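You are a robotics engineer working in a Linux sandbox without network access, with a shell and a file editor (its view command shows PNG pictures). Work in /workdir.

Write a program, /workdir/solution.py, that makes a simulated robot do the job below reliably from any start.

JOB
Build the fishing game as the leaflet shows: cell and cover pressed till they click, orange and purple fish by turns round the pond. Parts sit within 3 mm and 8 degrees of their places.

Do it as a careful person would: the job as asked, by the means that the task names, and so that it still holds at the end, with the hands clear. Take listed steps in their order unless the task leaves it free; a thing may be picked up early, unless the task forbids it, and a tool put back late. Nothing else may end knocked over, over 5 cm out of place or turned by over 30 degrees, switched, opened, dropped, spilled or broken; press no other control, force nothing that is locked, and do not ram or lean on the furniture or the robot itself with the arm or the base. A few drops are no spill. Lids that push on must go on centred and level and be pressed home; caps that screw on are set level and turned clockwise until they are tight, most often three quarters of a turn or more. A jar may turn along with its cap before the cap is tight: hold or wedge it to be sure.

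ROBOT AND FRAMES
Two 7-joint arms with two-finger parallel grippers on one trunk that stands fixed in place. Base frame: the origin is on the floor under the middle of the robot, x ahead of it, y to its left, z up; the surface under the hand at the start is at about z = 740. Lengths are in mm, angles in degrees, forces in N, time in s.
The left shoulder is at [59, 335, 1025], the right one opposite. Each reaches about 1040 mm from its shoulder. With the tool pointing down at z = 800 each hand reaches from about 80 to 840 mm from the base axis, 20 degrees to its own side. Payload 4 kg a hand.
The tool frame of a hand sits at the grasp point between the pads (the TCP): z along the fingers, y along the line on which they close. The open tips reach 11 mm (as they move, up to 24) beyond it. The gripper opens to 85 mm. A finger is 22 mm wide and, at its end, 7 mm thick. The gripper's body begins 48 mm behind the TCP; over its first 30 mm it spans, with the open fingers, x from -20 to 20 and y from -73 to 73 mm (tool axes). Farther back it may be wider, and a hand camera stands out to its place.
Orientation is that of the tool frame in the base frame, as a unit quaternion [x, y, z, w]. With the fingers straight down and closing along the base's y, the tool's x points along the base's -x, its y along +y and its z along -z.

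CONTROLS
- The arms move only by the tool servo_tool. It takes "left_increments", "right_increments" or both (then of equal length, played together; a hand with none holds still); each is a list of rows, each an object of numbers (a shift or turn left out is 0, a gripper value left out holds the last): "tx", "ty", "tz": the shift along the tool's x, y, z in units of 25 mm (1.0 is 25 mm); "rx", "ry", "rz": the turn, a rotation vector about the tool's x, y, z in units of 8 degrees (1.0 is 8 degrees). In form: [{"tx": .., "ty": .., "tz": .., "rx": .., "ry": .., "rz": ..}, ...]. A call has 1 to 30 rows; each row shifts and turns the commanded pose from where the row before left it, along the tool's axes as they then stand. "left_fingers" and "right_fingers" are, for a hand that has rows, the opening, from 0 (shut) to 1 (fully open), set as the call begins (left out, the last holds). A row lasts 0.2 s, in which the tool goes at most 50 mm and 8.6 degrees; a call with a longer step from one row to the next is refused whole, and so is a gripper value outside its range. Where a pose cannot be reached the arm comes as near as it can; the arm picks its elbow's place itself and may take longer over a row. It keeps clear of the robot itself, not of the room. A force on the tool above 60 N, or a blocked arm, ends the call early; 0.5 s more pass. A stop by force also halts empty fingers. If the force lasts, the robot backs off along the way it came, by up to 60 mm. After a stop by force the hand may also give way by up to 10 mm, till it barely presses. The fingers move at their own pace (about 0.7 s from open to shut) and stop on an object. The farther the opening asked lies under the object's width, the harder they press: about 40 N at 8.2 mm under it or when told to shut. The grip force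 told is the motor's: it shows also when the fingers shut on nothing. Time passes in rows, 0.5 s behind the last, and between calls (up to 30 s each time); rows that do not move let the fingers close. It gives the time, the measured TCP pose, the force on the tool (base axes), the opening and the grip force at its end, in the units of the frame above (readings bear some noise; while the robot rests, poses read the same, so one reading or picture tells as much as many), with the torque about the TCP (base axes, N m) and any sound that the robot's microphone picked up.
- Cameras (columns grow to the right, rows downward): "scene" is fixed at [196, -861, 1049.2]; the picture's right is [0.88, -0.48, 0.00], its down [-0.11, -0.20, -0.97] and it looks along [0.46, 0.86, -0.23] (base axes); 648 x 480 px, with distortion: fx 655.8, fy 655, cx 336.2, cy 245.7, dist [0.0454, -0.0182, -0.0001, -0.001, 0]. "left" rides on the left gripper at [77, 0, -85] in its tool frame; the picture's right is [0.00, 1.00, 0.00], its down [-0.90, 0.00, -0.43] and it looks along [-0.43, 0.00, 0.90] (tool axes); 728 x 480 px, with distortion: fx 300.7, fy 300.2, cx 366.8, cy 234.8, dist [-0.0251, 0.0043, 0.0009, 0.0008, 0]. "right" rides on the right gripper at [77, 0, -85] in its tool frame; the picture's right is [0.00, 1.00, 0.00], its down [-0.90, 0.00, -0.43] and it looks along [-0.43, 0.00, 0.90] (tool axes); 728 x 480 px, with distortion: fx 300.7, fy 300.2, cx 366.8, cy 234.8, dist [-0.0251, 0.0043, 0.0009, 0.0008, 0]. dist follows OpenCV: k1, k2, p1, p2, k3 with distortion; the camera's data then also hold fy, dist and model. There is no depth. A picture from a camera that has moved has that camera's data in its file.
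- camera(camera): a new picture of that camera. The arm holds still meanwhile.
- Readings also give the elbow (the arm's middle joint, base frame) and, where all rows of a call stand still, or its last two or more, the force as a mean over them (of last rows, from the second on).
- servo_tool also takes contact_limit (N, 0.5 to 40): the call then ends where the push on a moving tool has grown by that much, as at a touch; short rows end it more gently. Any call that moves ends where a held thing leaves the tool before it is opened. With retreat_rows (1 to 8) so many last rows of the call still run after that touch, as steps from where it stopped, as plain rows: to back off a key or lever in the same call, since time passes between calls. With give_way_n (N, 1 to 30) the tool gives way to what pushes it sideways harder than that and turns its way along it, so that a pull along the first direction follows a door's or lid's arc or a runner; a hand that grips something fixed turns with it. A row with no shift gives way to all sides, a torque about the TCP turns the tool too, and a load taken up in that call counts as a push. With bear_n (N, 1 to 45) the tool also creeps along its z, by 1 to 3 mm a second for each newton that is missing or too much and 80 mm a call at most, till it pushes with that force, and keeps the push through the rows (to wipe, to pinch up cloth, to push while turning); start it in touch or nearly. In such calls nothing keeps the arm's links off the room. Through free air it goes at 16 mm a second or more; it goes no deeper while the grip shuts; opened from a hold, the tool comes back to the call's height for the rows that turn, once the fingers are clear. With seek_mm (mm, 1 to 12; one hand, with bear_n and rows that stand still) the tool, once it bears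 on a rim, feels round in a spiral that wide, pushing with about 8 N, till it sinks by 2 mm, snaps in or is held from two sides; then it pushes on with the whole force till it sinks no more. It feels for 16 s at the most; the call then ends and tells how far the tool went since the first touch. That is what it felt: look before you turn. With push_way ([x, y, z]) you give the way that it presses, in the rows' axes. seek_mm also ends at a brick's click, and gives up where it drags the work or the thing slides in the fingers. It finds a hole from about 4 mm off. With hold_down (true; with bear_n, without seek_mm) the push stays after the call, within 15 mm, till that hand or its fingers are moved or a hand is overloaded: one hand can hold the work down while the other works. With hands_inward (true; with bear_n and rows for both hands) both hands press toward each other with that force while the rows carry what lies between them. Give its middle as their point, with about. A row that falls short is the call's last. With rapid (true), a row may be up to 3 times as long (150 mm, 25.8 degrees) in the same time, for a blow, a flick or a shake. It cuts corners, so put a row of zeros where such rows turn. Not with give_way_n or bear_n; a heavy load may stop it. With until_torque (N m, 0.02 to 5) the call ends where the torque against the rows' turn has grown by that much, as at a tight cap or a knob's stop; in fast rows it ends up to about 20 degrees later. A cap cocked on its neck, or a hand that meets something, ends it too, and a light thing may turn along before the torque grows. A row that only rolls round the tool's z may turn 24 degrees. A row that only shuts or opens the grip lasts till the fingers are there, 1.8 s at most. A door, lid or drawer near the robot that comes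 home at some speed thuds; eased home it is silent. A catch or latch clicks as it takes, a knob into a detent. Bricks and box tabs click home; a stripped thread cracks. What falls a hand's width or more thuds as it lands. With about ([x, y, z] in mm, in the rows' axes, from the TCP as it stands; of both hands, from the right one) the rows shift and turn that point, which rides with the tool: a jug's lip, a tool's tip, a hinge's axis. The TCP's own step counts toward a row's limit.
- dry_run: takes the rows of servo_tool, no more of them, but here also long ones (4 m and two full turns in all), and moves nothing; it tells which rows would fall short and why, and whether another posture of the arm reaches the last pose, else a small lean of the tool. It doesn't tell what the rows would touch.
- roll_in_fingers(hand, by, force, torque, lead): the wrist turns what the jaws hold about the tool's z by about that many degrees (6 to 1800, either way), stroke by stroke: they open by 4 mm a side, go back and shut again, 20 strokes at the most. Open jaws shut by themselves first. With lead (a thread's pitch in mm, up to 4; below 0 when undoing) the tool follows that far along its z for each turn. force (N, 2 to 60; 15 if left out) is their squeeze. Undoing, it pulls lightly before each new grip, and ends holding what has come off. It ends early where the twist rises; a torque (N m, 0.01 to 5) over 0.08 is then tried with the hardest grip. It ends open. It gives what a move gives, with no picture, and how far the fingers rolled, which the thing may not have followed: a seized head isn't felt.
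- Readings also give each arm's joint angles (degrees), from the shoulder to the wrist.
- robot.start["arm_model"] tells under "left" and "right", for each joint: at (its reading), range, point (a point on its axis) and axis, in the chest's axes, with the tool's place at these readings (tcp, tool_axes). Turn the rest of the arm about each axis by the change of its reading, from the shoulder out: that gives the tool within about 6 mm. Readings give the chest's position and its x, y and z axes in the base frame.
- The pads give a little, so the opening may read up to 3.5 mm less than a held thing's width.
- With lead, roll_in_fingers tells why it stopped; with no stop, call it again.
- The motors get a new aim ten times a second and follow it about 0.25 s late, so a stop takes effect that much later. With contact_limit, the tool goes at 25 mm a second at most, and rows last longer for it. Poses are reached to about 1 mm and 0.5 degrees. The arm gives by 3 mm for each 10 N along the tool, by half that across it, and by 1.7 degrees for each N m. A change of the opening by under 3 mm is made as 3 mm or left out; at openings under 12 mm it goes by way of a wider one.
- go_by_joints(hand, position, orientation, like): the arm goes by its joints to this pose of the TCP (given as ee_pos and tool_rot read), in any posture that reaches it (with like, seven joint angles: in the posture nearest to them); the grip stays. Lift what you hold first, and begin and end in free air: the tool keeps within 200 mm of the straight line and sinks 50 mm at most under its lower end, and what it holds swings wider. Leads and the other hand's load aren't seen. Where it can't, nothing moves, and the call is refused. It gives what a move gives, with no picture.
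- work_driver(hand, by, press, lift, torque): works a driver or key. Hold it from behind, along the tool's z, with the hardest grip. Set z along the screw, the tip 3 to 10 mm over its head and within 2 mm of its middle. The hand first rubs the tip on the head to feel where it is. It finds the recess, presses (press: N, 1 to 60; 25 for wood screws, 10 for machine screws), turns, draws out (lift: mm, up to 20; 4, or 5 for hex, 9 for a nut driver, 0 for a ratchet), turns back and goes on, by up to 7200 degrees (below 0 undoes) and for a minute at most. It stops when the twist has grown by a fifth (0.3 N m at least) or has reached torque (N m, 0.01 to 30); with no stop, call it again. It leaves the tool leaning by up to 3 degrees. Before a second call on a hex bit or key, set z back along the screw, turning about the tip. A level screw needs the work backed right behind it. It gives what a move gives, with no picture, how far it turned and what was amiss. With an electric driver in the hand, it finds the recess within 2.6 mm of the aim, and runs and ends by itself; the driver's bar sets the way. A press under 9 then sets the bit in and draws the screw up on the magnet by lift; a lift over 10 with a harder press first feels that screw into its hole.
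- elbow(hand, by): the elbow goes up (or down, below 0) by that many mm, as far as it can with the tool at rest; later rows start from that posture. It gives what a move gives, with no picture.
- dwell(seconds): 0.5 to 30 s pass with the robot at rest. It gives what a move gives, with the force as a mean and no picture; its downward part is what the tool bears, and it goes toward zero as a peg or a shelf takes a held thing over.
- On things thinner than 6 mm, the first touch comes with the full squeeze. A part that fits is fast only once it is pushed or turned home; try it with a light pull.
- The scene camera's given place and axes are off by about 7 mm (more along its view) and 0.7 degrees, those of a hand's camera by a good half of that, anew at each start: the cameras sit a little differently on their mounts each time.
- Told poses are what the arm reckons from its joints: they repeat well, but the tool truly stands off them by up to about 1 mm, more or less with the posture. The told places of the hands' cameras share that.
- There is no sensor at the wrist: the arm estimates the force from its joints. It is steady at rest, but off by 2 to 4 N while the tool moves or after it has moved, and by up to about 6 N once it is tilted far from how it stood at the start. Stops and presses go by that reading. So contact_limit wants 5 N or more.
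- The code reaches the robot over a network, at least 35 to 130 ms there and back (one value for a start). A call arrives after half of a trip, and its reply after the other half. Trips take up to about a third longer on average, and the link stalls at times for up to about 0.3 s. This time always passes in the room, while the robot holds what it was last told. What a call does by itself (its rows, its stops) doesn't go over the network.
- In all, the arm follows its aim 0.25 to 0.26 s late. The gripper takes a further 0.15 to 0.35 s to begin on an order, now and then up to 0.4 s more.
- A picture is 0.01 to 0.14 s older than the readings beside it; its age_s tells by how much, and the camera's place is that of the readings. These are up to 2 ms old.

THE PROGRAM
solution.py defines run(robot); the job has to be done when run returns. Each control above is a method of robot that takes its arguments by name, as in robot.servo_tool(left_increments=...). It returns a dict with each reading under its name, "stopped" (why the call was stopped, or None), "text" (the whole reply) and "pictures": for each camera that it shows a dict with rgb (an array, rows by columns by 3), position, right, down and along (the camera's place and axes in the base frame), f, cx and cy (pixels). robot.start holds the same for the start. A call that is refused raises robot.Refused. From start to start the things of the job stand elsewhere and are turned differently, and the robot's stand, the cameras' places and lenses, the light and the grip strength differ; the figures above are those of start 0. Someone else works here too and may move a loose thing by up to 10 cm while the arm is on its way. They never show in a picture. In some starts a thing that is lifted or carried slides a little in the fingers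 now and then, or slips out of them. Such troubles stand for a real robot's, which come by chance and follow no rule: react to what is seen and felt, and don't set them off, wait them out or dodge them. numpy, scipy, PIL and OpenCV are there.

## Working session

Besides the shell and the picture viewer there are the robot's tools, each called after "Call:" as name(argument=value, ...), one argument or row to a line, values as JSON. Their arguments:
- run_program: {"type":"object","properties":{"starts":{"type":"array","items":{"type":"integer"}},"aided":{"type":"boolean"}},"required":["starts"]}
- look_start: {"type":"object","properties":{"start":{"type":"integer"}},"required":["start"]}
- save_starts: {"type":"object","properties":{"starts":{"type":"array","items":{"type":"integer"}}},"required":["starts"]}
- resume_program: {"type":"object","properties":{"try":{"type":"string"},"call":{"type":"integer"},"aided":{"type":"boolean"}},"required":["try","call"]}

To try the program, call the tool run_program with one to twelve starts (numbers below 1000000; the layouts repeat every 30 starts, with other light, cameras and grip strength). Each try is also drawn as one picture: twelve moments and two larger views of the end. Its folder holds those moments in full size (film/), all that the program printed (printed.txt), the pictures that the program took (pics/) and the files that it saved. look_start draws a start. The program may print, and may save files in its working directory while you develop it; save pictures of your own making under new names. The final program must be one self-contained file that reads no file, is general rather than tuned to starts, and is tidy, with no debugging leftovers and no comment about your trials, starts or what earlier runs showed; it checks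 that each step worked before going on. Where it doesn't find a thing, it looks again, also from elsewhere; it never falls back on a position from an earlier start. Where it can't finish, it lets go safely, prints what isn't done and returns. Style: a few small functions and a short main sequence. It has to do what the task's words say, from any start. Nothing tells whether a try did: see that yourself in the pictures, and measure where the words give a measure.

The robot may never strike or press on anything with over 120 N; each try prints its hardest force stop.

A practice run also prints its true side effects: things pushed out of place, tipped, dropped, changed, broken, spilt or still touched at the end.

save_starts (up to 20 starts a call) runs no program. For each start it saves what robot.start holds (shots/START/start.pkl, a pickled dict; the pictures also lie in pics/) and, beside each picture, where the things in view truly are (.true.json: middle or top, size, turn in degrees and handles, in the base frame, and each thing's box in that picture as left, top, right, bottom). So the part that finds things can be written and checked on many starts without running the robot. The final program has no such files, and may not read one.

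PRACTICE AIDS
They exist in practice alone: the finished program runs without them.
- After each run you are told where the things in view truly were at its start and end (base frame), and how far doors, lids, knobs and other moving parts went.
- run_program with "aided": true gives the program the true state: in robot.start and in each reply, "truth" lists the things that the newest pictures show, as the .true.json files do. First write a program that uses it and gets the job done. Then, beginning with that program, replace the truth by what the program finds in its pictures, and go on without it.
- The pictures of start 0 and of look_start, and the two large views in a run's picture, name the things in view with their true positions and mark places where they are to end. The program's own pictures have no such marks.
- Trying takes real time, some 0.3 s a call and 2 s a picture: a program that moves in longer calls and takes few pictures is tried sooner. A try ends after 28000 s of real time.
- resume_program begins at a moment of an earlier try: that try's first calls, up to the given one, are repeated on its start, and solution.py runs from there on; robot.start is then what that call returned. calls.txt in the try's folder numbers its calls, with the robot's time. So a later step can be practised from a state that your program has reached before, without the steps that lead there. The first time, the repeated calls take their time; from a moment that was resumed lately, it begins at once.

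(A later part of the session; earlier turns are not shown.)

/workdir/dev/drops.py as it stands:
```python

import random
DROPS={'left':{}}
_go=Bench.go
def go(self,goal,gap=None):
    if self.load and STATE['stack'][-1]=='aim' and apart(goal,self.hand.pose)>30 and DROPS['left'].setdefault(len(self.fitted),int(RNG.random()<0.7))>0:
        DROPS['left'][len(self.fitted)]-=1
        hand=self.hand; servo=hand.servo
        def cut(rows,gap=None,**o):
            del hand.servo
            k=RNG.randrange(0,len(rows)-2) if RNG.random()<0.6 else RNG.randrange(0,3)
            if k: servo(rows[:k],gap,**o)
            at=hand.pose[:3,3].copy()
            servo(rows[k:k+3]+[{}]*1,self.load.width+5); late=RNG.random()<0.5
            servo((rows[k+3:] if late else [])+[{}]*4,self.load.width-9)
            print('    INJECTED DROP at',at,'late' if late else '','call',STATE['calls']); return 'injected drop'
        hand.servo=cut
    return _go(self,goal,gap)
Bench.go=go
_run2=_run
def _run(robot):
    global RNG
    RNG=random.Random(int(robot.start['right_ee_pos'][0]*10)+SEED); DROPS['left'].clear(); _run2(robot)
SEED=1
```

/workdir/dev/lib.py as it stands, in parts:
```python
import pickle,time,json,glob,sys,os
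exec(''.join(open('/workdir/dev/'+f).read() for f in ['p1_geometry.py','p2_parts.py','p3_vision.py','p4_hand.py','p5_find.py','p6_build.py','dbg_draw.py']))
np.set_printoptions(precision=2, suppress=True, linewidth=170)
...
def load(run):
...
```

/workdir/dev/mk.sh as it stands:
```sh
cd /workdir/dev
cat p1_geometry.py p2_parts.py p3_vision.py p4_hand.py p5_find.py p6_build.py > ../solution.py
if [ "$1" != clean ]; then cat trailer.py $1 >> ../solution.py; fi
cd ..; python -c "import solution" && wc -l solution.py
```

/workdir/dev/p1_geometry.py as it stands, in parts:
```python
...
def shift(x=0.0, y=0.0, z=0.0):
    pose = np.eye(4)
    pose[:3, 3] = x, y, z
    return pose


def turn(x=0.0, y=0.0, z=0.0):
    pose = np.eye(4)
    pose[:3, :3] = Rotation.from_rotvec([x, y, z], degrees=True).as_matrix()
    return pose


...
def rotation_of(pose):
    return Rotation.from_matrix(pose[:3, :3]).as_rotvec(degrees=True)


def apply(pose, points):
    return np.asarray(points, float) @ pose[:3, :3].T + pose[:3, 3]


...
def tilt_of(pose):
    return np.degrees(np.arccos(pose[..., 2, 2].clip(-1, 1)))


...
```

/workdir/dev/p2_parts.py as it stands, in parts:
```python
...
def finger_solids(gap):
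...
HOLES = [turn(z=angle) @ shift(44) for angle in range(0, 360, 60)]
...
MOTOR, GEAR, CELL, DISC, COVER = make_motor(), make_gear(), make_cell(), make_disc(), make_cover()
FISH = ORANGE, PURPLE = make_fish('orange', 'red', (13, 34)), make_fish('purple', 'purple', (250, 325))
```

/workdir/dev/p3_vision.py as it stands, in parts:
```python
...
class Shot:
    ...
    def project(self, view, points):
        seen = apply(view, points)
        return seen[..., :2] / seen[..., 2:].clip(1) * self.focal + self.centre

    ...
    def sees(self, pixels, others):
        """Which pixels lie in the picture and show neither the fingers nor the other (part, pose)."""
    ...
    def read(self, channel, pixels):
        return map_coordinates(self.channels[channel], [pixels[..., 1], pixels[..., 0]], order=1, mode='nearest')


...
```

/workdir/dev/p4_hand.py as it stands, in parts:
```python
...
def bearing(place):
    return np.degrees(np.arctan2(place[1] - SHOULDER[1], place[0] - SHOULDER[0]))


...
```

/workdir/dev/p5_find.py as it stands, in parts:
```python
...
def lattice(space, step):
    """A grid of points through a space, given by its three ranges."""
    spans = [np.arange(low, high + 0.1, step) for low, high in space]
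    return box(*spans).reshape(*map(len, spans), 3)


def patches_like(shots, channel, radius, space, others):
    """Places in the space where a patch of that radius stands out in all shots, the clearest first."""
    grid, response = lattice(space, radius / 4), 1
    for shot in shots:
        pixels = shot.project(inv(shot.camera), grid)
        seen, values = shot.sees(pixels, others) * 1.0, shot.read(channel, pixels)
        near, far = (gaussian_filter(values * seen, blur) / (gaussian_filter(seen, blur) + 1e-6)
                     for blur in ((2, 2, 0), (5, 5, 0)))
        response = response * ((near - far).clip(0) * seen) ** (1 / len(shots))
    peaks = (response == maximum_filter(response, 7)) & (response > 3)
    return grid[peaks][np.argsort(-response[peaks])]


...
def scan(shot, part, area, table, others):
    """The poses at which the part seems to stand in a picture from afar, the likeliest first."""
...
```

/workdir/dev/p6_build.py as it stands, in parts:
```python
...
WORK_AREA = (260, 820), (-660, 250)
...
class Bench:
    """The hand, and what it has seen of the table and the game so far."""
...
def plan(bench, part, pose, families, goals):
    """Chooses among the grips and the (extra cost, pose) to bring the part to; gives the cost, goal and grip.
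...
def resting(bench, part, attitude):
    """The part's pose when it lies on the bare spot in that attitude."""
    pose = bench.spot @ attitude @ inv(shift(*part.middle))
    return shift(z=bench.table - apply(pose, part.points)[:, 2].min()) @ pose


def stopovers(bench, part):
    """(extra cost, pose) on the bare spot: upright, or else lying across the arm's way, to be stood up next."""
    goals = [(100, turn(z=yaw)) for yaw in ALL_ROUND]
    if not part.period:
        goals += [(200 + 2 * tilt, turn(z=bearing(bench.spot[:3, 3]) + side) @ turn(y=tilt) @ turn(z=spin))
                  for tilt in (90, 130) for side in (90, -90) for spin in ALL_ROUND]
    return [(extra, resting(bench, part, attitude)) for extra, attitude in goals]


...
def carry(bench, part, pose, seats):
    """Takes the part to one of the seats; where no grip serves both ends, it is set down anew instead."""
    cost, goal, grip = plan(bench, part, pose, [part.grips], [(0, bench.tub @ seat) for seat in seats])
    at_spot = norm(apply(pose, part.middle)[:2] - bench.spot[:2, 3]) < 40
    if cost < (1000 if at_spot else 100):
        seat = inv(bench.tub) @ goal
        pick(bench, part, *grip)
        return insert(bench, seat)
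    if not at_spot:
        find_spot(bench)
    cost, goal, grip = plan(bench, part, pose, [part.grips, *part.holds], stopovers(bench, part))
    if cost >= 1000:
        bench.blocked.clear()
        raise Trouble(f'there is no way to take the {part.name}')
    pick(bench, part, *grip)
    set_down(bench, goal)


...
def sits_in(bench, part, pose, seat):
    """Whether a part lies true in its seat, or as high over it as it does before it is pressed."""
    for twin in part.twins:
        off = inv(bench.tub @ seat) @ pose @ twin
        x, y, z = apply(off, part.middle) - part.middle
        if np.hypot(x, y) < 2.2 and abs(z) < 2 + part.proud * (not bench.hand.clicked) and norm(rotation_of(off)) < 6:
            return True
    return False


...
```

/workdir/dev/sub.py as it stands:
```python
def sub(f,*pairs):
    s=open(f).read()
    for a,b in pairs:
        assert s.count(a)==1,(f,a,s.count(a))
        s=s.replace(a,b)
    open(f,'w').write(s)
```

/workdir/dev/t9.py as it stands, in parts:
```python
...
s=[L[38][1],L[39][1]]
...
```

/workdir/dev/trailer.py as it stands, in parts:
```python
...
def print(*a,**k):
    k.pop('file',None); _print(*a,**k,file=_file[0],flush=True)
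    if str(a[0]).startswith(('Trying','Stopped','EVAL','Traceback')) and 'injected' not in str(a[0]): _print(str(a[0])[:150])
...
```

View /workdir/v/a.png

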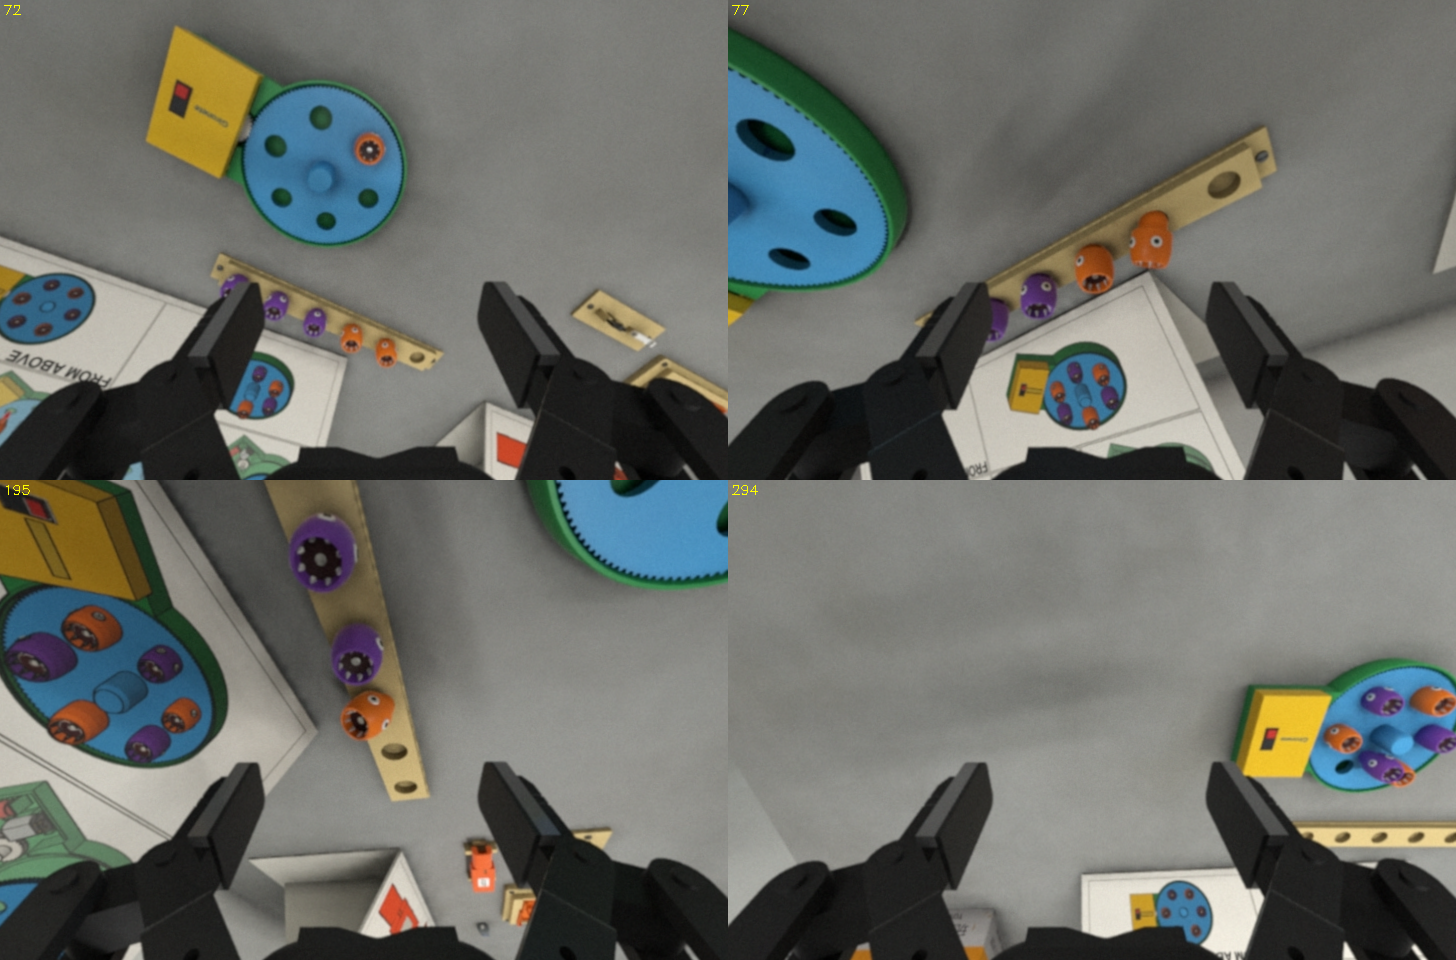

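```bash
cd /workdir/runs/017_start6; sed -n '816,822p' calls.txt | cut -c1-420; sed -n '455,476p' log.txt | cut -c1-170; cd ../017_start9; sed -n '125,262p' log.txt | grep -v "scan #.*\[\]" | grep -v in_fingers | cut -c1-150 | head -90
```

```text
816 1298.5 s camera
817 1303.9 s servo_tool
818 1305.5 s servo_tool
819 1305.5 s camera
820 1307.5 s servo_tool
821 1309.3 s servo_tool
822 1312.4 s servo_tool
== purple fish t=1687.0 call 996
    scan #253 [(0.25, 623, 45)]
    scan #254 [(0.73, 734, -82), (0.69, 734, -37), (0.24, 619, 39)]
    measure #256 purple fish q=0.76 [ 729.62  -35.26  744.22 -154.75] truth-est [ 0.02 -0.56  0.29] yaw -0 tilt 0/2 
    plan cost 17 goal [ 546.79  -77.91  745.91 -150.26] tilt 0 width 24 leans 7 8
    pick #257 purple fish 0.73 moved [ 0.48  0.16 -0.    0.   -0.   -0.  ] truth-est [ 0.38 -0.21  0.29] yaw -0 tilt 0/2
    picked: tool yaw 25 lean 7 gap 23.9
    INJECTED DROP at [621.6 -62.5 829. ] late call 1014
Trying again: injected drop.
    empty_hand done, call 1015
    measure #259 purple fish q=-0.00 [547.86 -80.43 743.87  29.67] truth-est [62.14 16.43 14.63] yaw 178 tilt 0/0 RUMMAGED
    find/track_tub #259 tub 0.94 moved [-0.54 -0.06  0.26  0.    0.02 -0.05] truth-est [ 0.25 -0.4  -0.22] yaw 0 tilt 0/0
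    scan #260 [(0.72, 733, -81), (0.24, 619, 40)]
    measure #262 purple fish q=0.76 [ 730.2   -79.27  743.92 -105.12] truth-est [-0.2  -0.73  0.58] yaw 0 tilt 0/0 
    plan cost 10 goal [ 546.71  -77.35  746.16 -150.31] tilt 0 width 24 leans 4 4
    pick #263 purple fish 0.86 moved [ 0.15  0.16 -0.02 -0.   -0.   -0.  ] truth-est [-0.32 -0.54  0.6 ] yaw 0 tilt 0/0
    picked: tool yaw 30 lean 4 gap 23.9
    in_fingers #264 0.82 moved [ 0.52 -0.24 -0.07 -0.08  0.1   0.01] truth-est [ 0.14 -0.21  0.67] yaw 0 tilt 0/0
    insert/aim/track_tub #264 tub 1.00 moved [ 0.18  0.24  0.   -0.   -0.    0.04] truth-est [-0.01 -0.22 -0.23] yaw 0 tilt 0/0
    let go at [ 22.16 -37.6    5.07   0.14  -0.05 -60.28] F [-0.9, -1.7, 3.8]
    measure #266 purple fish q=0.90 [ 547.77  -77.4   746.03 -149.76] truth-est [ 0.23 -0.6   0.47] yaw -0 tilt 0/0 
    find/track_tub #266 tub 0.95 moved [-0.1  -0.13  0.16 -0.01  0.02 -0.04] truth-est [ 0.14 -0.32 -0.37] yaw 0 tilt 0/0
    INJECTED DROP at [695.2   4.  829. ] late call 279
Trying again: injected drop.
    empty_hand done, call 280
    measure #82 orange fish q=-0.00 [ 591.   -156.24  743.29   92.95] truth-est [-38.83  63.42   3.21] yaw 62 tilt 0/1 RUMMAGED
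    find/track_tub #82 tub 1.00 moved [-0.04  0.05 -0.03 -0.    0.04  0.06] truth-est [ 0.04  0.37 -0.15] yaw 0 tilt 0/0
    scan #83 [(0.32, 687, -43), (0.32, 682, 126)]
    scan #84 [(0.36, 691, -38)]
    scan #85 [(0.33, 677, -46)]
    scan #86 [(0.2, 694, 123), (0.19, 685, -42)]
    scan #88 [(0.33, 680, -40), (0.29, 677, 131)]
    scan #89 [(0.25, 693, -38)]
    scan #90 [(0.34, 686, -39), (0.25, 683, 132)]
    measure #92 orange fish q=0.78 [690.34 -23.34 752.35 -81.53] truth-est [ 0.56 -1.32 -0.24] yaw 1 tilt 90/90 RUMMAGED
    spot [ 402.   -424.    740.61]
    plan cost 398 goal [ 405.89 -409.    752.46 -104.55] tilt 90 width 24 leans 12 0
    pick #94 orange fish 0.93 moved [-0.1   0.19 -0.   -0.17 -0.05 -0.  ] truth-est [ 0.31 -1.36 -0.28] yaw 0 tilt 90/90
    picked: tool yaw 99 lean 13 gap 23.6
    let go at [ 284.06 -202.87   11.77   -9.42   91.67  -37.76] F [0.8, 2.0, 4.0]
    set_down done, call 319
    measure #97 orange fish q=0.82 [ 406.16 -409.29  752.17 -104.52] truth-est [-0.52 -0.68 -0.16] yaw 1 tilt 90/90 
    plan cost 234 goal [ 402.   -424.    740.61 -165.  ] tilt 0 width 24 leans 45 45
    pick #98 orange fish 0.77 moved [ 0.46 -0.92 -0.66 -2.5  -1.48 -0.  ] truth-est [-0.41 -1.41 -0.24] yaw -2 tilt 90/90
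    picked: tool yaw 78 lean 45 gap 24.0
    let go at [ 298.8  -207.51   -0.26    0.12   -0.08  -78.58] F [-1.3, 1.5, 5.9]
    set_down done, call 336
    measure #101 orange fish q=0.92 [ 401.94 -425.32  739.9  -171.41] truth-est [-0.4   0.3   0.61] yaw 0 tilt 0/2 
    plan cost 3 goal [ 592.88 -156.33  746.12  -86.25] tilt 0 width 24 leans 2 0
    pick #102 orange fish 0.86 moved [ 0.24  0.   -0.01 -0.    0.   -0.  ] truth-est [-0.16  0.34  0.61] yaw 0 tilt 0/2
    picked: tool yaw -36 lean 2 gap 24.0
    insert/aim/track_tub #103 tub 1.00 moved [-0.07 -0.02  0.08  0.01 -0.   -0.09] truth-est [ 0.11  0.31 -0.23] yaw 0 tilt 0/0
    let go at [44.4  -0.13  4.19 -0.16 -0.45 -0.15] F [0.3, 1.4, 8.2]
    measure #105 orange fish q=0.89 [ 592.49 -158.15  745.62  -86.49] truth-est [0.63 0.37 0.9 ] yaw 0 tilt 0/3 
    find/track_tub #105 tub 1.00 moved [ 0.01 -0.15 -0.24 -0.01  0.05  0.08] truth-est [0.21 0.34 0.04] yaw 0 tilt 0/0
== orange fish t=653.7 call 358
    scan #106 [(0.3, 682, 125)]
    scan #109 [(0.2, 694, 121)]
    scan #111 [(0.29, 677, 131)]
    scan #113 [(0.27, 683, 132)]
    measure #115 orange fish q=0.82 [703.52 119.51 752.23 134.38] truth-est [-0.99  0.57  0.03] yaw -2 tilt 90/91 RUMMAGED
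    spot [ 402.   -420.    740.61]
    plan cost 407 goal [ 398.27 -435.04  752.46   76.08] tilt 90 width 31 leans 18 5
    pick #117 orange fish 0.92 moved [ 0.25 -0.1  -0.09  0.07  0.21  0.  ] truth-est [-1.29  0.43  0.  ] yaw -2 tilt 90/91
    picked: tool yaw 41 lean 18 gap 31.3
    let go at [ 309.25 -211.53   12.19  -93.67  -36.43   78.14] F [-0.2, 0.7, 3.2]
    set_down done, call 393
    measure #120 orange fish q=0.83 [ 402.06 -435.23  752.74   75.73] truth-est [ 0.34  1.18 -0.5 ] yaw 0 tilt 90/91 
    plan cost 239 goal [ 402.   -420.    740.61  105.  ] tilt 0 width 24 leans 41 50
    pick #121 orange fish 0.82 moved [ 0.06 -0.88 -0.04 -2.49 -0.31 -0.04] truth-est [ 0.11  1.3  -0.55] yaw -2 tilt 90/91
    picked: tool yaw -102 lean 42 gap 24.0
    let go at [ 294.78 -207.52    0.78    0.35   -0.17 -168.69] F [1.3, 3.3, 5.5]
    set_down done, call 412
    measure #124 orange fish q=0.88 [ 400.93 -419.64  740.1   126.61] truth-est [ 0.05 -0.38  0.4 ] yaw 0 tilt 0/0 
    plan cost 4 goal [626.42 -87.94 746.1   33.74] tilt 0 width 24 leans 0 0
    pick #125 orange fish 0.90 moved [-0.16  0.06  0.   -0.    0.   -0.  ] truth-est [-0.   -0.22  0.4 ] yaw 0 tilt 0/0
    picked: tool yaw 111 lean 0 gap 23.6
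    insert/aim/track_tub #126 tub 1.00 moved [-0.2   0.05  0.17  0.01 -0.01  0.08] truth-est [ 0.13  0.13 -0.13] yaw 0 tilt 0/0
    let go at [-22.02  38.57   4.62  -0.26  -0.11 119.74] F [0.0, 1.7, 6.6]
    measure #128 orange fish q=0.83 [626.12 -86.18 746.17  31.78] truth-est [ 0.4  -0.1   0.36] yaw 1 tilt 0/3 
    find/track_tub #128 tub 0.96 moved [ 0.17  0.02  0.18 -0.01 -0.01 -0.18] truth-est [ 0.19  0.3  -0.32] yaw 0 tilt 0/0
== purple fish t=811.2 call 434
    scan #129 [(0.76, 733, 8), (0.64, 733, -35), (0.53, 735, -80)]
    measure #131 purple fish q=0.76 [728.65   7.89 744.07 156.84] truth-est [0.63 0.09 0.45] yaw -2 tilt 0/3 
    plan cost 28 goal [ 553.27 -136.71  746.33 -146.36] tilt 0 width 24 leans 9 12
    pick #132 purple fish 0.81 moved [-0.23  0.04 -0.    0.    0.    0.  ] truth-est [0.43 0.22 0.47] yaw -2 tilt 0/3
    picked: tool yaw 22 lean 9 gap 24.0
    INJECTED DROP at [629.8 -76.1 828.6] late call 450
Trying again: injected drop.
    empty_hand done, call 451
    measure #134 purple fish q=-0.01 [ 548.17 -137.29  746.31   32.48] truth-est [50.83 72.29  9.19] yaw 45 tilt 90/0 RUMMAGED
    find/track_tub #134 tub 0.94 moved [ 0.1   0.02  0.05 -0.01 -0.01  0.08] truth-est [ 0.12  0.4  -0.38] yaw 0 tilt 0/0
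    scan #135 [(0.65, 733, -35), (0.55, 735, -80)]
    measure #137 purple fish q=0.77 [ 729.56  -35.89  743.8  -154.63] truth-est [ 0.44 -0.11  0.7 ] yaw -1 tilt 0/0 
    plan cost 16 goal [ 553.33 -136.87  746.39 -146.28] tilt 0 width 24 leans 6 6
    pick #138 purple fish 0.71 moved [-0.09  0.    0.    0.   -0.    0.  ] truth-est [ 0.35 -0.14  0.7 ] yaw -1 tilt 0/0
    picked: tool yaw 25 lean 6 gap 24.0
    insert/aim/track_tub #139 tub 1.00 moved [ 0.02 -0.04 -0.1   0.    0.    0.02] truth-est [ 0.15  0.42 -0.27] yaw 0 tilt 0/0
    let go at [ 22.   -37.25   4.45   0.14   0.02 -60.08] F [0.0, 2.3, 5.5]
    measure #141 purple fish q=0.89 [ 554.06 -136.64  745.79 -147.85] truth-est [-0.06 -0.36  0.71] yaw -0 tilt 0/0 
    find/track_tub #141 tub 0.94 moved [-0.06 -0.1  -0.06 -0.   -0.01 -0.03] truth-est [ 0.27  0.36 -0.22] yaw 0 tilt 0/0
== purple fish t=893.9 call 479
    scan #142 [(0.58, 734, -81)]
    measure #144 purple fish q=0.74 [ 729.83  -79.91  743.93 -105.56] truth-est [ 0.16 -0.09  0.57] yaw 1 tilt 0/0 
    plan cost 11 goal [ 629.24 -131.89  746.24  -26.29] tilt 0 width 24 leans 4 4
    pick #145 purple fish 0.78 moved [ 0.03 -0.07 -0.02 -0.   -0.    0.  ] truth-est [ 0.24 -0.07  0.59] yaw 1 tilt 0/0
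    picked: tool yaw 30 lean 4 gap 24.0
    insert/aim/track_tub #146 tub 0.94 moved [ 0.03  0.49 -0.   -0.   -0.    0.01] truth-est [-0.22  0.36 -0.22] yaw 0 tilt 0/0
    let go at [22.08 38.59  4.54  0.16  0.04 60.04] F [-1.4, 0.5, 9.1]
    measure #148 purple fish q=0.85 [ 630.2  -132.05  745.97  -25.14] truth-est [-0.2   0.05  0.53] yaw -1 tilt 0/0 
    find/track_tub #148 tub 0.92 moved [-0.01 -0.28  0.09 -0.02  0.02  0.1 ] truth-est [ 0.    0.37 -0.3 ] yaw 0 tilt 0/0
== purple fish t=934.2 call 503
```

```bash
cd /workdir/runs; grep -h EVAL */log.txt | grep -o "dis [0-9.]*/[-0-9]*" | cut -d/ -f2 | sort -n | uniq -c | tr '\n' ';'; echo; grep -h "measure.* disc" */log.txt | grep -o "yaw [-0-9]* tilt [0-9/]*" | sort | uniq -c | sort -rn | head -12; cd ../dev; cat sub.py t21.py | head -40
```

```text
      1 -26;      1 -23;      1 -20;      2 -2;      5 -1;     20 0;      4 1;      1 4;
     25 yaw -120 tilt 0/0
     13 yaw -0 tilt 0/0
      5 yaw -60 tilt 0/0
      3 yaw 0 tilt 0/0
      3 yaw -121 tilt 0/0
      2 yaw -1 tilt 0/0
      1 yaw 60 tilt 0/0
def sub(f,*pairs):
    s=open(f).read()
    for a,b in pairs:
        assert s.count(a)==1,(f,a,s.count(a))
        s=s.replace(a,b)
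    open(f,'w').write(s)
exec(open('t9.py').read().split("L=load")[0])
class H: pass
b=Bench(H()); b.tub=shift(574,-105,741)@turn(z=-74); b.table=741; b.spot=shift(430,-440,741); b.fitted=[(MOTOR,MOTOR.seat),(GEAR,GEAR.seat)]
def show(name,part,rel,seats):
    pose=b.tub@rel; t=time.time()
    c,g,gr=plan(b,part,pose,[part.grips],[(0,b.tub@s) for s in seats]); c2,g2,gr2=plan(b,part,pose,[part.grips,*part.holds],stopovers(b,part))
    f=lambda c,gr: f"{c:.0f} w={gr[2]} lean {tilt_of(gr[0]@gr[1]@turn(y=180)):.0f} tips {apply(inv(b.tub)@gr[0]@gr[1],(0,0,tip_reach(gr[2])))}" if gr else 'none'
    print(name,'| direct',f(c,gr),'| via',f(c2,gr2),f'{time.time()-t:.1f}s')
for d in (7.2,10,14,18,22): show(f'cell end wall {d}',CELL,shift(130+d,-10)@turn(z=90),[CELL.seat])
show('cell side corner',CELL,shift(90,50.2)@turn(z=0),[CELL.seat])
show('cell pond',CELL,shift(-77.5,0)@turn(z=90),[CELL.seat])
show('cell in pond',CELL,shift(-54,0,2)@turn(z=90),[CELL.seat])
show('cell in seat',CELL,shift(z=4)@CELL.seat,[CELL.seat])
show('cell free',CELL,shift(230,0),[CELL.seat])
b.fitted=[]
show('motor in seat',MOTOR,MOTOR.seat@turn(z=8),[MOTOR.seat]); show('motor wall',MOTOR,shift(140,0)@turn(z=90),[MOTOR.seat])
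b.fitted=[(MOTOR,MOTOR.seat)]
show('gear seat',GEAR,GEAR.seat@shift(z=5),[GEAR.seat]); show('gear wall',GEAR,shift(143,0),[GEAR.seat]); show('gear over wall',GEAR,shift(143,0,14)@turn(x=180),[GEAR.seat])
b.fitted=[(p,p.seat) for p in (MOTOR,GEAR,CELL,DISC)]
show('cover seat',COVER,COVER.seat@shift(z=3),[COVER.seat]); show('cover wall',COVER,shift(162,0),[COVER.seat])
b.fitted+=[(COVER,COVER.seat)]+[(ORANGE,DISC.seat@h@ORANGE.seat) for h in HOLES[1:]]; st=DISC.seat@HOLES[0]@ORANGE.seat
show('fish seat',ORANGE,st@turn(z=20),[st]); show('fish wall',ORANGE,shift(-82.5,0,12)@turn(x=90)@shift(z=-15),[st]); show('fish nose',ORANGE,shift(-87,0,12)@turn(y=90)@shift(z=-15),[st])
show('fish on disc',ORANGE,shift(22,10,29.6)@turn(x=90)@shift(z=-15),[st])
```

```bash
cd /workdir/dev; python - <<'E'
from sub import sub
sub('p5_find.py',
("""    grid, response = lattice(space, radius / 4), 1
    for shot in shots:
        pixels = shot.project(inv(shot.camera), grid)
        seen, values = shot.sees(pixels, others) * 1.0, shot.read(channel, pixels)
""","""    grid, response = lattice(space, radius / 4), 1
    alike = [(other, pose) for other, pose in others if any(patch[0] == channel for patch in other.patches)]
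    for shot in shots:
        pixels = shot.project(inv(shot.camera), grid)
        seen, values = shot.sees(pixels, alike) * 1.0, shot.read(channel, pixels)
"""))
sub('p6_build.py',
("""def stopovers(bench, part):
    \"\"\"(extra cost, pose) on the bare spot: upright, or else lying across the arm's way, to be stood up next.\"\"\"
""","""def stopovers(bench, part, detour):
    \"\"\"(extra cost, pose) on the bare spot: upright, or as a detour lying across the arm's way, to be stood up next.\"\"\"
"""),
("[(200 + 2 * tilt, turn","[(detour + 2 * tilt, turn"),
("    cost, goal, grip = plan(bench, part, pose, [part.grips, *part.holds], stopovers(bench, part))\n",
 "    goals = stopovers(bench, part, 480 if at_spot else 200)\n    cost, goal, grip = plan(bench, part, pose, [part.grips, *part.holds], goals)\n"),
("""        if np.hypot(x, y) < 2.2 and abs(z) < 2 + part.proud * (not bench.hand.clicked) and norm(rotation_of(off)) < 6:
            return True
""","""        low = abs(z) < 2 + part.proud * (not bench.hand.clicked)
        if low and np.hypot(x, y) < 2.3 and norm(rotation_of(off)) < min(6, 300 / part.size):
            return True
"""))
E
sed -i 's/stopovers(b,part))/stopovers(b,part,200))/' t21.py
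cat > t23.py <<'E'
from lib import *
class H: pass
b=Bench(H()); b.tub=shift(574,-105,741)@turn(z=-74); b.table=741; b.spot=shift(430,-440,741); b.fitted=[]
for part in (GEAR,ORANGE):
  for tilt in (90,130,180) if part is GEAR else (90,180):
    out=[]
    for yaw in range(0,360,45):
        pose=resting(b,part,turn(z=bearing(b.spot[:3,3])+yaw)@turn(y=tilt)@turn(z=20))
        c,g,gr=plan(b,part,pose,[part.grips,*part.holds],stopovers(b,part,480))
        if g is None: out.append('none'); continue
        tool=g@gr[1]; low=min(apply(tool,s.points)[:,2].min() for s in finger_solids(gr[2]))-741
        out.append(f"{c:.0f}:t{tilt_of(g):.0f} w{gr[2]:.0f} low{low:.0f}")
    print(part.name,tilt,' | '.join(out))
E
python t23.py
```

```text
gear 90 665:t90 w24 low12 | 666:t90 w24 low9 | 609:t0 w24 low-5 | 609:t0 w24 low-5 | 665:t90 w24 low9 | 608:t0 w24 low-5 | 609:t0 w24 low-5 | 612:t0 w24 low-6
gear 130 711:t90 w24 low6 | 712:t90 w24 low6 | 713:t90 w24 low6 | 712:t90 w24 low8 | 711:t90 w24 low8 | 711:t90 w24 low8 | 713:t90 w24 low6 | 712:t90 w24 low6
gear 180 794:t90 w24 low4 | 794:t90 w24 low4 | 794:t90 w24 low4 | 794:t90 w24 low4 | 794:t90 w24 low4 | 794:t90 w24 low4 | 794:t90 w24 low4 | 794:t90 w24 low4
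orange fish 90 668:t90 w24 low11 | 667:t90 w31 low11 | 234:t0 w24 low10 | 234:t0 w24 low10 | 668:t90 w31 low11 | 233:t0 w24 low10 | 235:t0 w24 low10 | 580:t0 w24 low9
orange fish 180 794:t90 w24 low4 | 794:t90 w24 low4 | 794:t90 w24 low4 | 794:t90 w24 low4 | 794:t90 w24 low4 | 794:t90 w24 low4 | 794:t90 w24 low4 | 794:t90 w24 low4
```

```bash
cd /workdir/dev; cat > t24.py <<'E'
from lib import *
def others_of(e):
    tub=e[4]; out=[(p,tub@p.seat) for p in (MOTOR,GEAR,CELL,DISC,COVER)]; loose=[]
    for t in e[2]:
        for f in FISH:
            if t['name']==f.name:
                s=min((tub@DISC.seat@h@f.seat for h in HOLES),key=lambda s:norm(s[:2,3]-t['centre'][:2]))
                if norm(s[:2,3]-t['centre'][:2])<4 and t['tilt']<5: out.append((f,s))
                else: loose.append((f.name[:3],t['centre'],t['tilt']))
    return out,loose
L=load(sys.argv[1]); part=PURPLE if sys.argv[2]=='p' else ORANGE
for i in range(int(sys.argv[3]),int(sys.argv[4])):
    e=L[i]; o,loose=others_of(e); t=time.time()
    r=scan(e[1],part,WORK_AREA,e[4][2,3],o)
    print(i,e[0],[(round(float(q),2),*p[:2,3].astype(int).tolist()) for q,p in r],[l for l in loose if l[0]==part.name[:3]],f'{time.time()-t:.1f}s')
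E
python t24.py 017_start6 p 293 301; python t24.py 017_start9 p 149 157
```

```text
293 install/find [(0.77, 617, -73)] [('pur', [610.0, -62.0, 773.0], 0)] 0.1s
294 install/find [(0.26, 625, -35)] [('pur', [610.0, -62.0, 773.0], 0)] 0.1s
295 install/find [(0.67, 618, -62)] [('pur', [610.0, -62.0, 773.0], 0)] 0.1s
296 install/find [(0.75, 634, -55)] [('pur', [610.0, -62.0, 773.0], 0)] 0.1s
297 install/find [(0.52, 612, -49)] [('pur', [610.0, -62.0, 773.0], 0)] 0.1s
298 install/find [] [('pur', [610.0, -62.0, 773.0], 0)] 0.0s
299 install/find [(0.59, 626, -71)] [('pur', [610.0, -62.0, 773.0], 0)] 0.1s
300 install/find [(0.62, 613, -30), (0.3, 610, -47)] [('pur', [610.0, -62.0, 773.0], 0)] 0.1s
149 install/find [(0.23, 602, -60)] [('pur', [599.0, -65.0, 770.0], 90)] 0.1s
150 install/find [(0.57, 604, -50)] [('pur', [599.0, -65.0, 770.0], 90)] 0.1s
151 install/find [(0.44, 608, -57)] [('pur', [599.0, -65.0, 770.0], 90)] 0.1s
152 install/find [(0.42, 601, -54)] [('pur', [599.0, -65.0, 770.0], 90)] 0.1s
153 install/find [] [] 0.0s
154 install/find [] [('pur', [599.0, -65.0, 770.0], 90)] 0.1s
155 install/find [(0.8, 602, -47)] [('pur', [599.0, -65.0, 770.0], 90)] 0.1s
156 install/find [(0.32, 598, -73)] [('pur', [599.0, -65.0, 770.0], 90)] 0.1s
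```

```bash
cd /workdir/dev; rm -rf ../runs/*/pics; sed -i 's/^SEED=1/SEED=2/' drops.py; sh mk.sh drops.py; awk 'length>120' p*.py
```

```text
1242 solution.py
```

Call:
run_program(
  starts=[6,9,11,2],
  aided=true,
)

```text
start 6: the program ran to its end; ended at 1113 s after 586 calls; force stops 0; side effects: none; picture: runs/018_start6/film.png
truly, at the start (base frame, mm): game tub middle [584.0, -86.0, 755.0], turned -90.0 degrees; game motor middle [630.0, -325.0, 748.0], turned 8.0 degrees; drive gear middle [559.0, -381.0, 747.0], turned -66.0 degrees; pond disc middle [562.0, 124.0, 754.0], turned -106.0 degrees; orange fish middle [730.0, 140.0, 759.0], turned -140.0 degrees; purple fish middle [730.0, 8.0, 759.0], turned -115.0 degrees; orange fish middle [730.0, 96.0, 759.0], turned -90.0 degrees; purple fish middle [730.0, -36.0, 759.0], turned -65.0 degrees; orange fish middle [730.0, 52.0, 759.0], turned -40.0 degrees; purple fish middle [730.0, -80.0, 759.0], turned -15.0 degrees; red cell middle [637.0, -407.0, 747.0], turned -102.0 degrees; motor cover middle [689.0, -251.0, 750.0], turned -81.0 degrees; black lever middle [575.0, 289.0, 763.0], turned -90.0 degrees; white plunger middle [575.0, 340.0, 757.0], turned 90.0 degrees; labelled cover middle [675.0, 315.0, 754.0], turned -90.0 degrees
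truly, at the end (base frame, mm): game tub middle [585.0, -83.0, 755.0], turned -92.0 degrees; game motor middle [569.0, -147.0, 754.0], turned -2.0 degrees; drive gear middle [583.0, -132.0, 759.0], turned -71.0 degrees; pond disc middle [586.0, -53.0, 766.0], turned -91.0 degrees; orange fish middle [625.0, -31.0, 761.0], turned 119.0 degrees; purple fish middle [625.0, -76.0, 761.0], turned 61.0 degrees; orange fish middle [549.0, -30.0, 761.0], turned -119.0 degrees; purple fish middle [588.0, -9.0, 761.0], turned -180.0 degrees; orange fish middle [586.0, -97.0, 761.0], turned -1.0 degrees; purple fish middle [548.0, -74.0, 761.0], turned -60.0 degrees; red cell middle [584.0, -170.0, 754.0], turned -92.0 degrees; motor cover middle [582.0, -153.0, 760.0], turned -92.0 degrees; fishing game leaflet middle [887.0, -132.0, 873.0], turned -86.0 degrees; white plunger middle [575.0, 340.0, 757.0], turned 90.0 degrees; black lever middle [575.0, 289.0, 763.0], turned -90.0 degrees; open housing middle [615.0, 480.0, 754.0], turned -90.0 degrees
EVAL ok mot 0.6/0/0 gea 0.3/0/0 cel 0.1/0/0 dis 0.1/1/0 cov 0.8/0/0 ora 1.4/1/0 pur 1.7/3/0 ora 0.4/3/0 pur 0.4/2/0 ora 1.5/1/0 pur 0.9/2/0

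start 9: the program ran to its end; ended at 933 s after 501 calls; force stops 0; side effects: none; picture: runs/018_start9/film.png
truly, at the start (base frame, mm): game tub middle [591.0, -142.0, 755.0], turned -87.0 degrees; game motor middle [567.0, -285.0, 748.0], turned -20.0 degrees; drive gear middle [450.0, -261.0, 747.0], turned -89.0 degrees; pond disc middle [514.0, 78.0, 754.0], turned -57.0 degrees; orange fish middle [730.0, 140.0, 759.0], turned -140.0 degrees; purple fish middle [730.0, 8.0, 759.0], turned -115.0 degrees; orange fish middle [730.0, 96.0, 759.0], turned -90.0 degrees; purple fish middle [730.0, -36.0, 759.0], turned -65.0 degrees; orange fish middle [730.0, 52.0, 759.0], turned -40.0 degrees; purple fish middle [730.0, -80.0, 759.0], turned -15.0 degrees; red cell middle [475.0, -314.0, 747.0], turned -107.0 degrees; motor cover middle [678.0, -302.0, 750.0], turned -88.0 degrees; black lever middle [575.0, 289.0, 763.0], turned -90.0 degrees; white plunger middle [575.0, 340.0, 757.0], turned 90.0 degrees; labelled cover middle [675.0, 315.0, 754.0], turned -90.0 degrees; open housing middle [615.0, 480.0, 754.0], turned -90.0 degrees
truly, at the end (base frame, mm): game tub middle [591.0, -142.0, 755.0], turned -86.0 degrees; game motor middle [582.0, -207.0, 754.0], turned 5.0 degrees; drive gear middle [595.0, -191.0, 759.0], turned -112.0 degrees; pond disc middle [589.0, -112.0, 766.0], turned -85.0 degrees; orange fish middle [625.0, -87.0, 761.0], turned 126.0 degrees; purple fish middle [553.0, -137.0, 761.0], turned -56.0 degrees; orange fish middle [549.0, -94.0, 761.0], turned -114.0 degrees; purple fish middle [585.0, -69.0, 761.0], turned -174.0 degrees; orange fish middle [593.0, -157.0, 761.0], turned 3.0 degrees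; purple fish middle [629.0, -131.0, 761.0], turned 64.0 degrees; motor cover middle [597.0, -213.0, 760.0], turned -86.0 degrees; fishing game leaflet middle [869.0, -186.0, 873.0], turned -93.0 degrees; white plunger middle [575.0, 340.0, 757.0], turned 90.0 degrees; black lever middle [575.0, 289.0, 763.0], turned -90.0 degrees; open housing middle [615.0, 480.0, 754.0], turned -90.0 degrees; labelled cover middle [675.0, 315.0, 754.0], turned -90.0 degrees
EVAL ok mot 0.9/1/0 gea 0.6/0/0 cel 1.0/-2/0 dis 0.1/1/0 cov 1.2/0/0 ora 0.6/2/0 pur 0.7/0/0 ora 1.3/2/0 pur 1.2/2/0 ora 1.5/-1/0 pur 0.7/0/0

start 11: the program ran to its end; ended at 1140 s after 598 calls; force stops 0; side effects: none; picture: runs/018_start11/film.png
truly, at the start (base frame, mm): game tub middle [572.0, -116.0, 755.0], turned -122.0 degrees; game motor middle [547.0, -284.0, 748.0], turned 20.0 degrees; drive gear middle [600.0, -358.0, 747.0], turned -56.0 degrees; pond disc middle [548.0, 125.0, 754.0], turned -76.0 degrees; orange fish middle [730.0, 140.0, 759.0], turned -140.0 degrees; purple fish middle [730.0, 8.0, 759.0], turned -115.0 degrees; orange fish middle [730.0, 96.0, 759.0], turned -90.0 degrees; purple fish middle [730.0, -36.0, 759.0], turned -65.0 degrees; orange fish middle [730.0, 52.0, 759.0], turned -40.0 degrees; purple fish middle [730.0, -80.0, 759.0], turned -15.0 degrees; red cell middle [596.0, -429.0, 747.0], turned -82.0 degrees; motor cover middle [738.0, -338.0, 750.0], turned -124.0 degrees; black lever middle [575.0, 289.0, 763.0], turned -90.0 degrees; white plunger middle [575.0, 340.0, 757.0], turned 90.0 degrees; labelled cover middle [675.0, 315.0, 754.0], turned -90.0 degrees
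truly, at the end (base frame, mm): game tub middle [572.0, -116.0, 755.0], turned -122.0 degrees; game motor middle [526.0, -164.0, 754.0], turned -31.0 degrees; drive gear middle [546.0, -158.0, 759.0], turned -116.0 degrees; pond disc middle [587.0, -91.0, 766.0], turned -62.0 degrees; orange fish middle [632.0, -92.0, 761.0], turned 90.0 degrees; purple fish middle [544.0, -90.0, 761.0], turned -93.0 degrees; orange fish middle [567.0, -52.0, 761.0], turned -151.0 degrees; purple fish middle [611.0, -54.0, 761.0], turned 148.0 degrees; orange fish middle [565.0, -128.0, 761.0], turned -32.0 degrees; purple fish middle [608.0, -129.0, 761.0], turned 28.0 degrees; red cell middle [528.0, -192.0, 754.0], turned -121.0 degrees; motor cover middle [534.0, -176.0, 760.0], turned -122.0 degrees; fishing game leaflet middle [885.0, -37.0, 873.0], turned -94.0 degrees; white plunger middle [575.0, 340.0, 757.0], turned 90.0 degrees; black lever middle [575.0, 289.0, 763.0], turned -90.0 degrees; open housing middle [615.0, 480.0, 754.0], turned -90.0 degrees
Trying again: the fingers did not get down to the purple fish.
Trying again: the purple fish is nowhere to be seen.
EVAL FAIL BAD mot 0.6/1/180 gea 0.4/0/0 cel 1.2/1/0 dis 1.0/0/0 cov 0.6/0/0 ora 0.2/2/0 pur 1.0/-1/0 ora 0.4/1/0 pur 0.8/0/0 ora 0.4/0/0 pur 0.7/0/0

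start 2: the program ran to its end; ended at 1298 s after 726 calls; force stops 0; side effects: none; picture: runs/018_start2/film.png
truly, at the start (base frame, mm): game tub middle [591.0, -124.0, 755.0], turned -87.0 degrees; game motor middle [553.0, -275.0, 748.0], turned -12.0 degrees; drive gear middle [640.0, -278.0, 747.0], turned -97.0 degrees; pond disc middle [516.0, 126.0, 754.0], turned -80.0 degrees; orange fish middle [730.0, 140.0, 759.0], turned -140.0 degrees; purple fish middle [730.0, 8.0, 759.0], turned -115.0 degrees; orange fish middle [730.0, 96.0, 759.0], turned -90.0 degrees; purple fish middle [730.0, -36.0, 759.0], turned -65.0 degrees; orange fish middle [730.0, 52.0, 759.0], turned -40.0 degrees; purple fish middle [730.0, -80.0, 759.0], turned -15.0 degrees; red cell middle [480.0, -392.0, 747.0], turned -112.0 degrees; motor cover middle [664.0, -354.0, 750.0], turned -64.0 degrees; black lever middle [575.0, 289.0, 763.0], turned -90.0 degrees; white plunger middle [575.0, 340.0, 757.0], turned 90.0 degrees; labelled cover middle [675.0, 315.0, 754.0], turned -90.0 degrees; open housing middle [615.0, 480.0, 754.0], turned -90.0 degrees
truly, at the end (base frame, mm): game tub middle [590.0, -122.0, 755.0], turned -87.0 degrees; game motor middle [580.0, -189.0, 754.0], turned 2.0 degrees; drive gear middle [593.0, -172.0, 759.0], turned 156.0 degrees; pond disc middle [589.0, -93.0, 766.0], turned -87.0 degrees; orange fish middle [743.0, 311.0, 753.0], turned -112.0 degrees; purple fish middle [730.0, 8.0, 759.0], turned -115.0 degrees; orange fish middle [549.0, -73.0, 761.0], turned -116.0 degrees; purple fish middle [730.0, -36.0, 759.0], turned -65.0 degrees; orange fish middle [591.0, -137.0, 761.0], turned 3.0 degrees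; purple fish middle [730.0, -80.0, 759.0], turned -15.0 degrees; motor cover middle [594.0, -193.0, 760.0], turned -87.0 degrees; fishing game leaflet middle [906.0, -8.0, 873.0], turned -91.0 degrees; white plunger middle [575.0, 340.0, 757.0], turned 90.0 degrees; black lever middle [575.0, 289.0, 763.0], turned -90.0 degrees; open housing middle [615.0, 480.0, 754.0], turned -90.0 degrees; labelled cover middle [675.0, 315.0, 754.0], turned -90.0 degrees
Trying again: the motor does not go into its seat.
Trying again: the motor does not go into its seat.
Trying again: the orange fish is nowhere to be seen.
Trying again: the orange fish is nowhere to be seen.
Trying again: the orange fish is nowhere to be seen.
Trying again: the orange fish is nowhere to be seen.
Trying again: the orange fish is nowhere to be seen.
Trying again: the orange fish is nowhere to be seen.
Trying again: the orange fish is nowhere to be seen.
Trying again: the orange fish is nowhere to be seen.
Trying again: the orange fish is nowhere to be seen.
Trying again: the orange fish is nowhere to be seen.
Trying again: the orange fish is nowhere to be seen.
Trying again: the orange fish is nowhere to be seen.
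Trying again: the orange fish is nowhere to be seen.
Trying again: the orange fish is nowhere to be seen.
Trying again: the orange fish is nowhere to be seen.
Trying again: the orange fish is nowhere to be seen.
Stopped: the orange fish is nowhere to be seen. Not fitted: orange fish, purple fish, purple fish, purple fish.
EVAL FAIL BAD mot 1.7/-1/180 gea 1.2/0/0 cel 1.3/0/0 dis 1.1/0/0 cov 0.6/0/0 BAD ora 397.0/125/97 BAD pur 154.4/62/0 ora 1.0/1/0 BAD pur 127.5/-128/0
```

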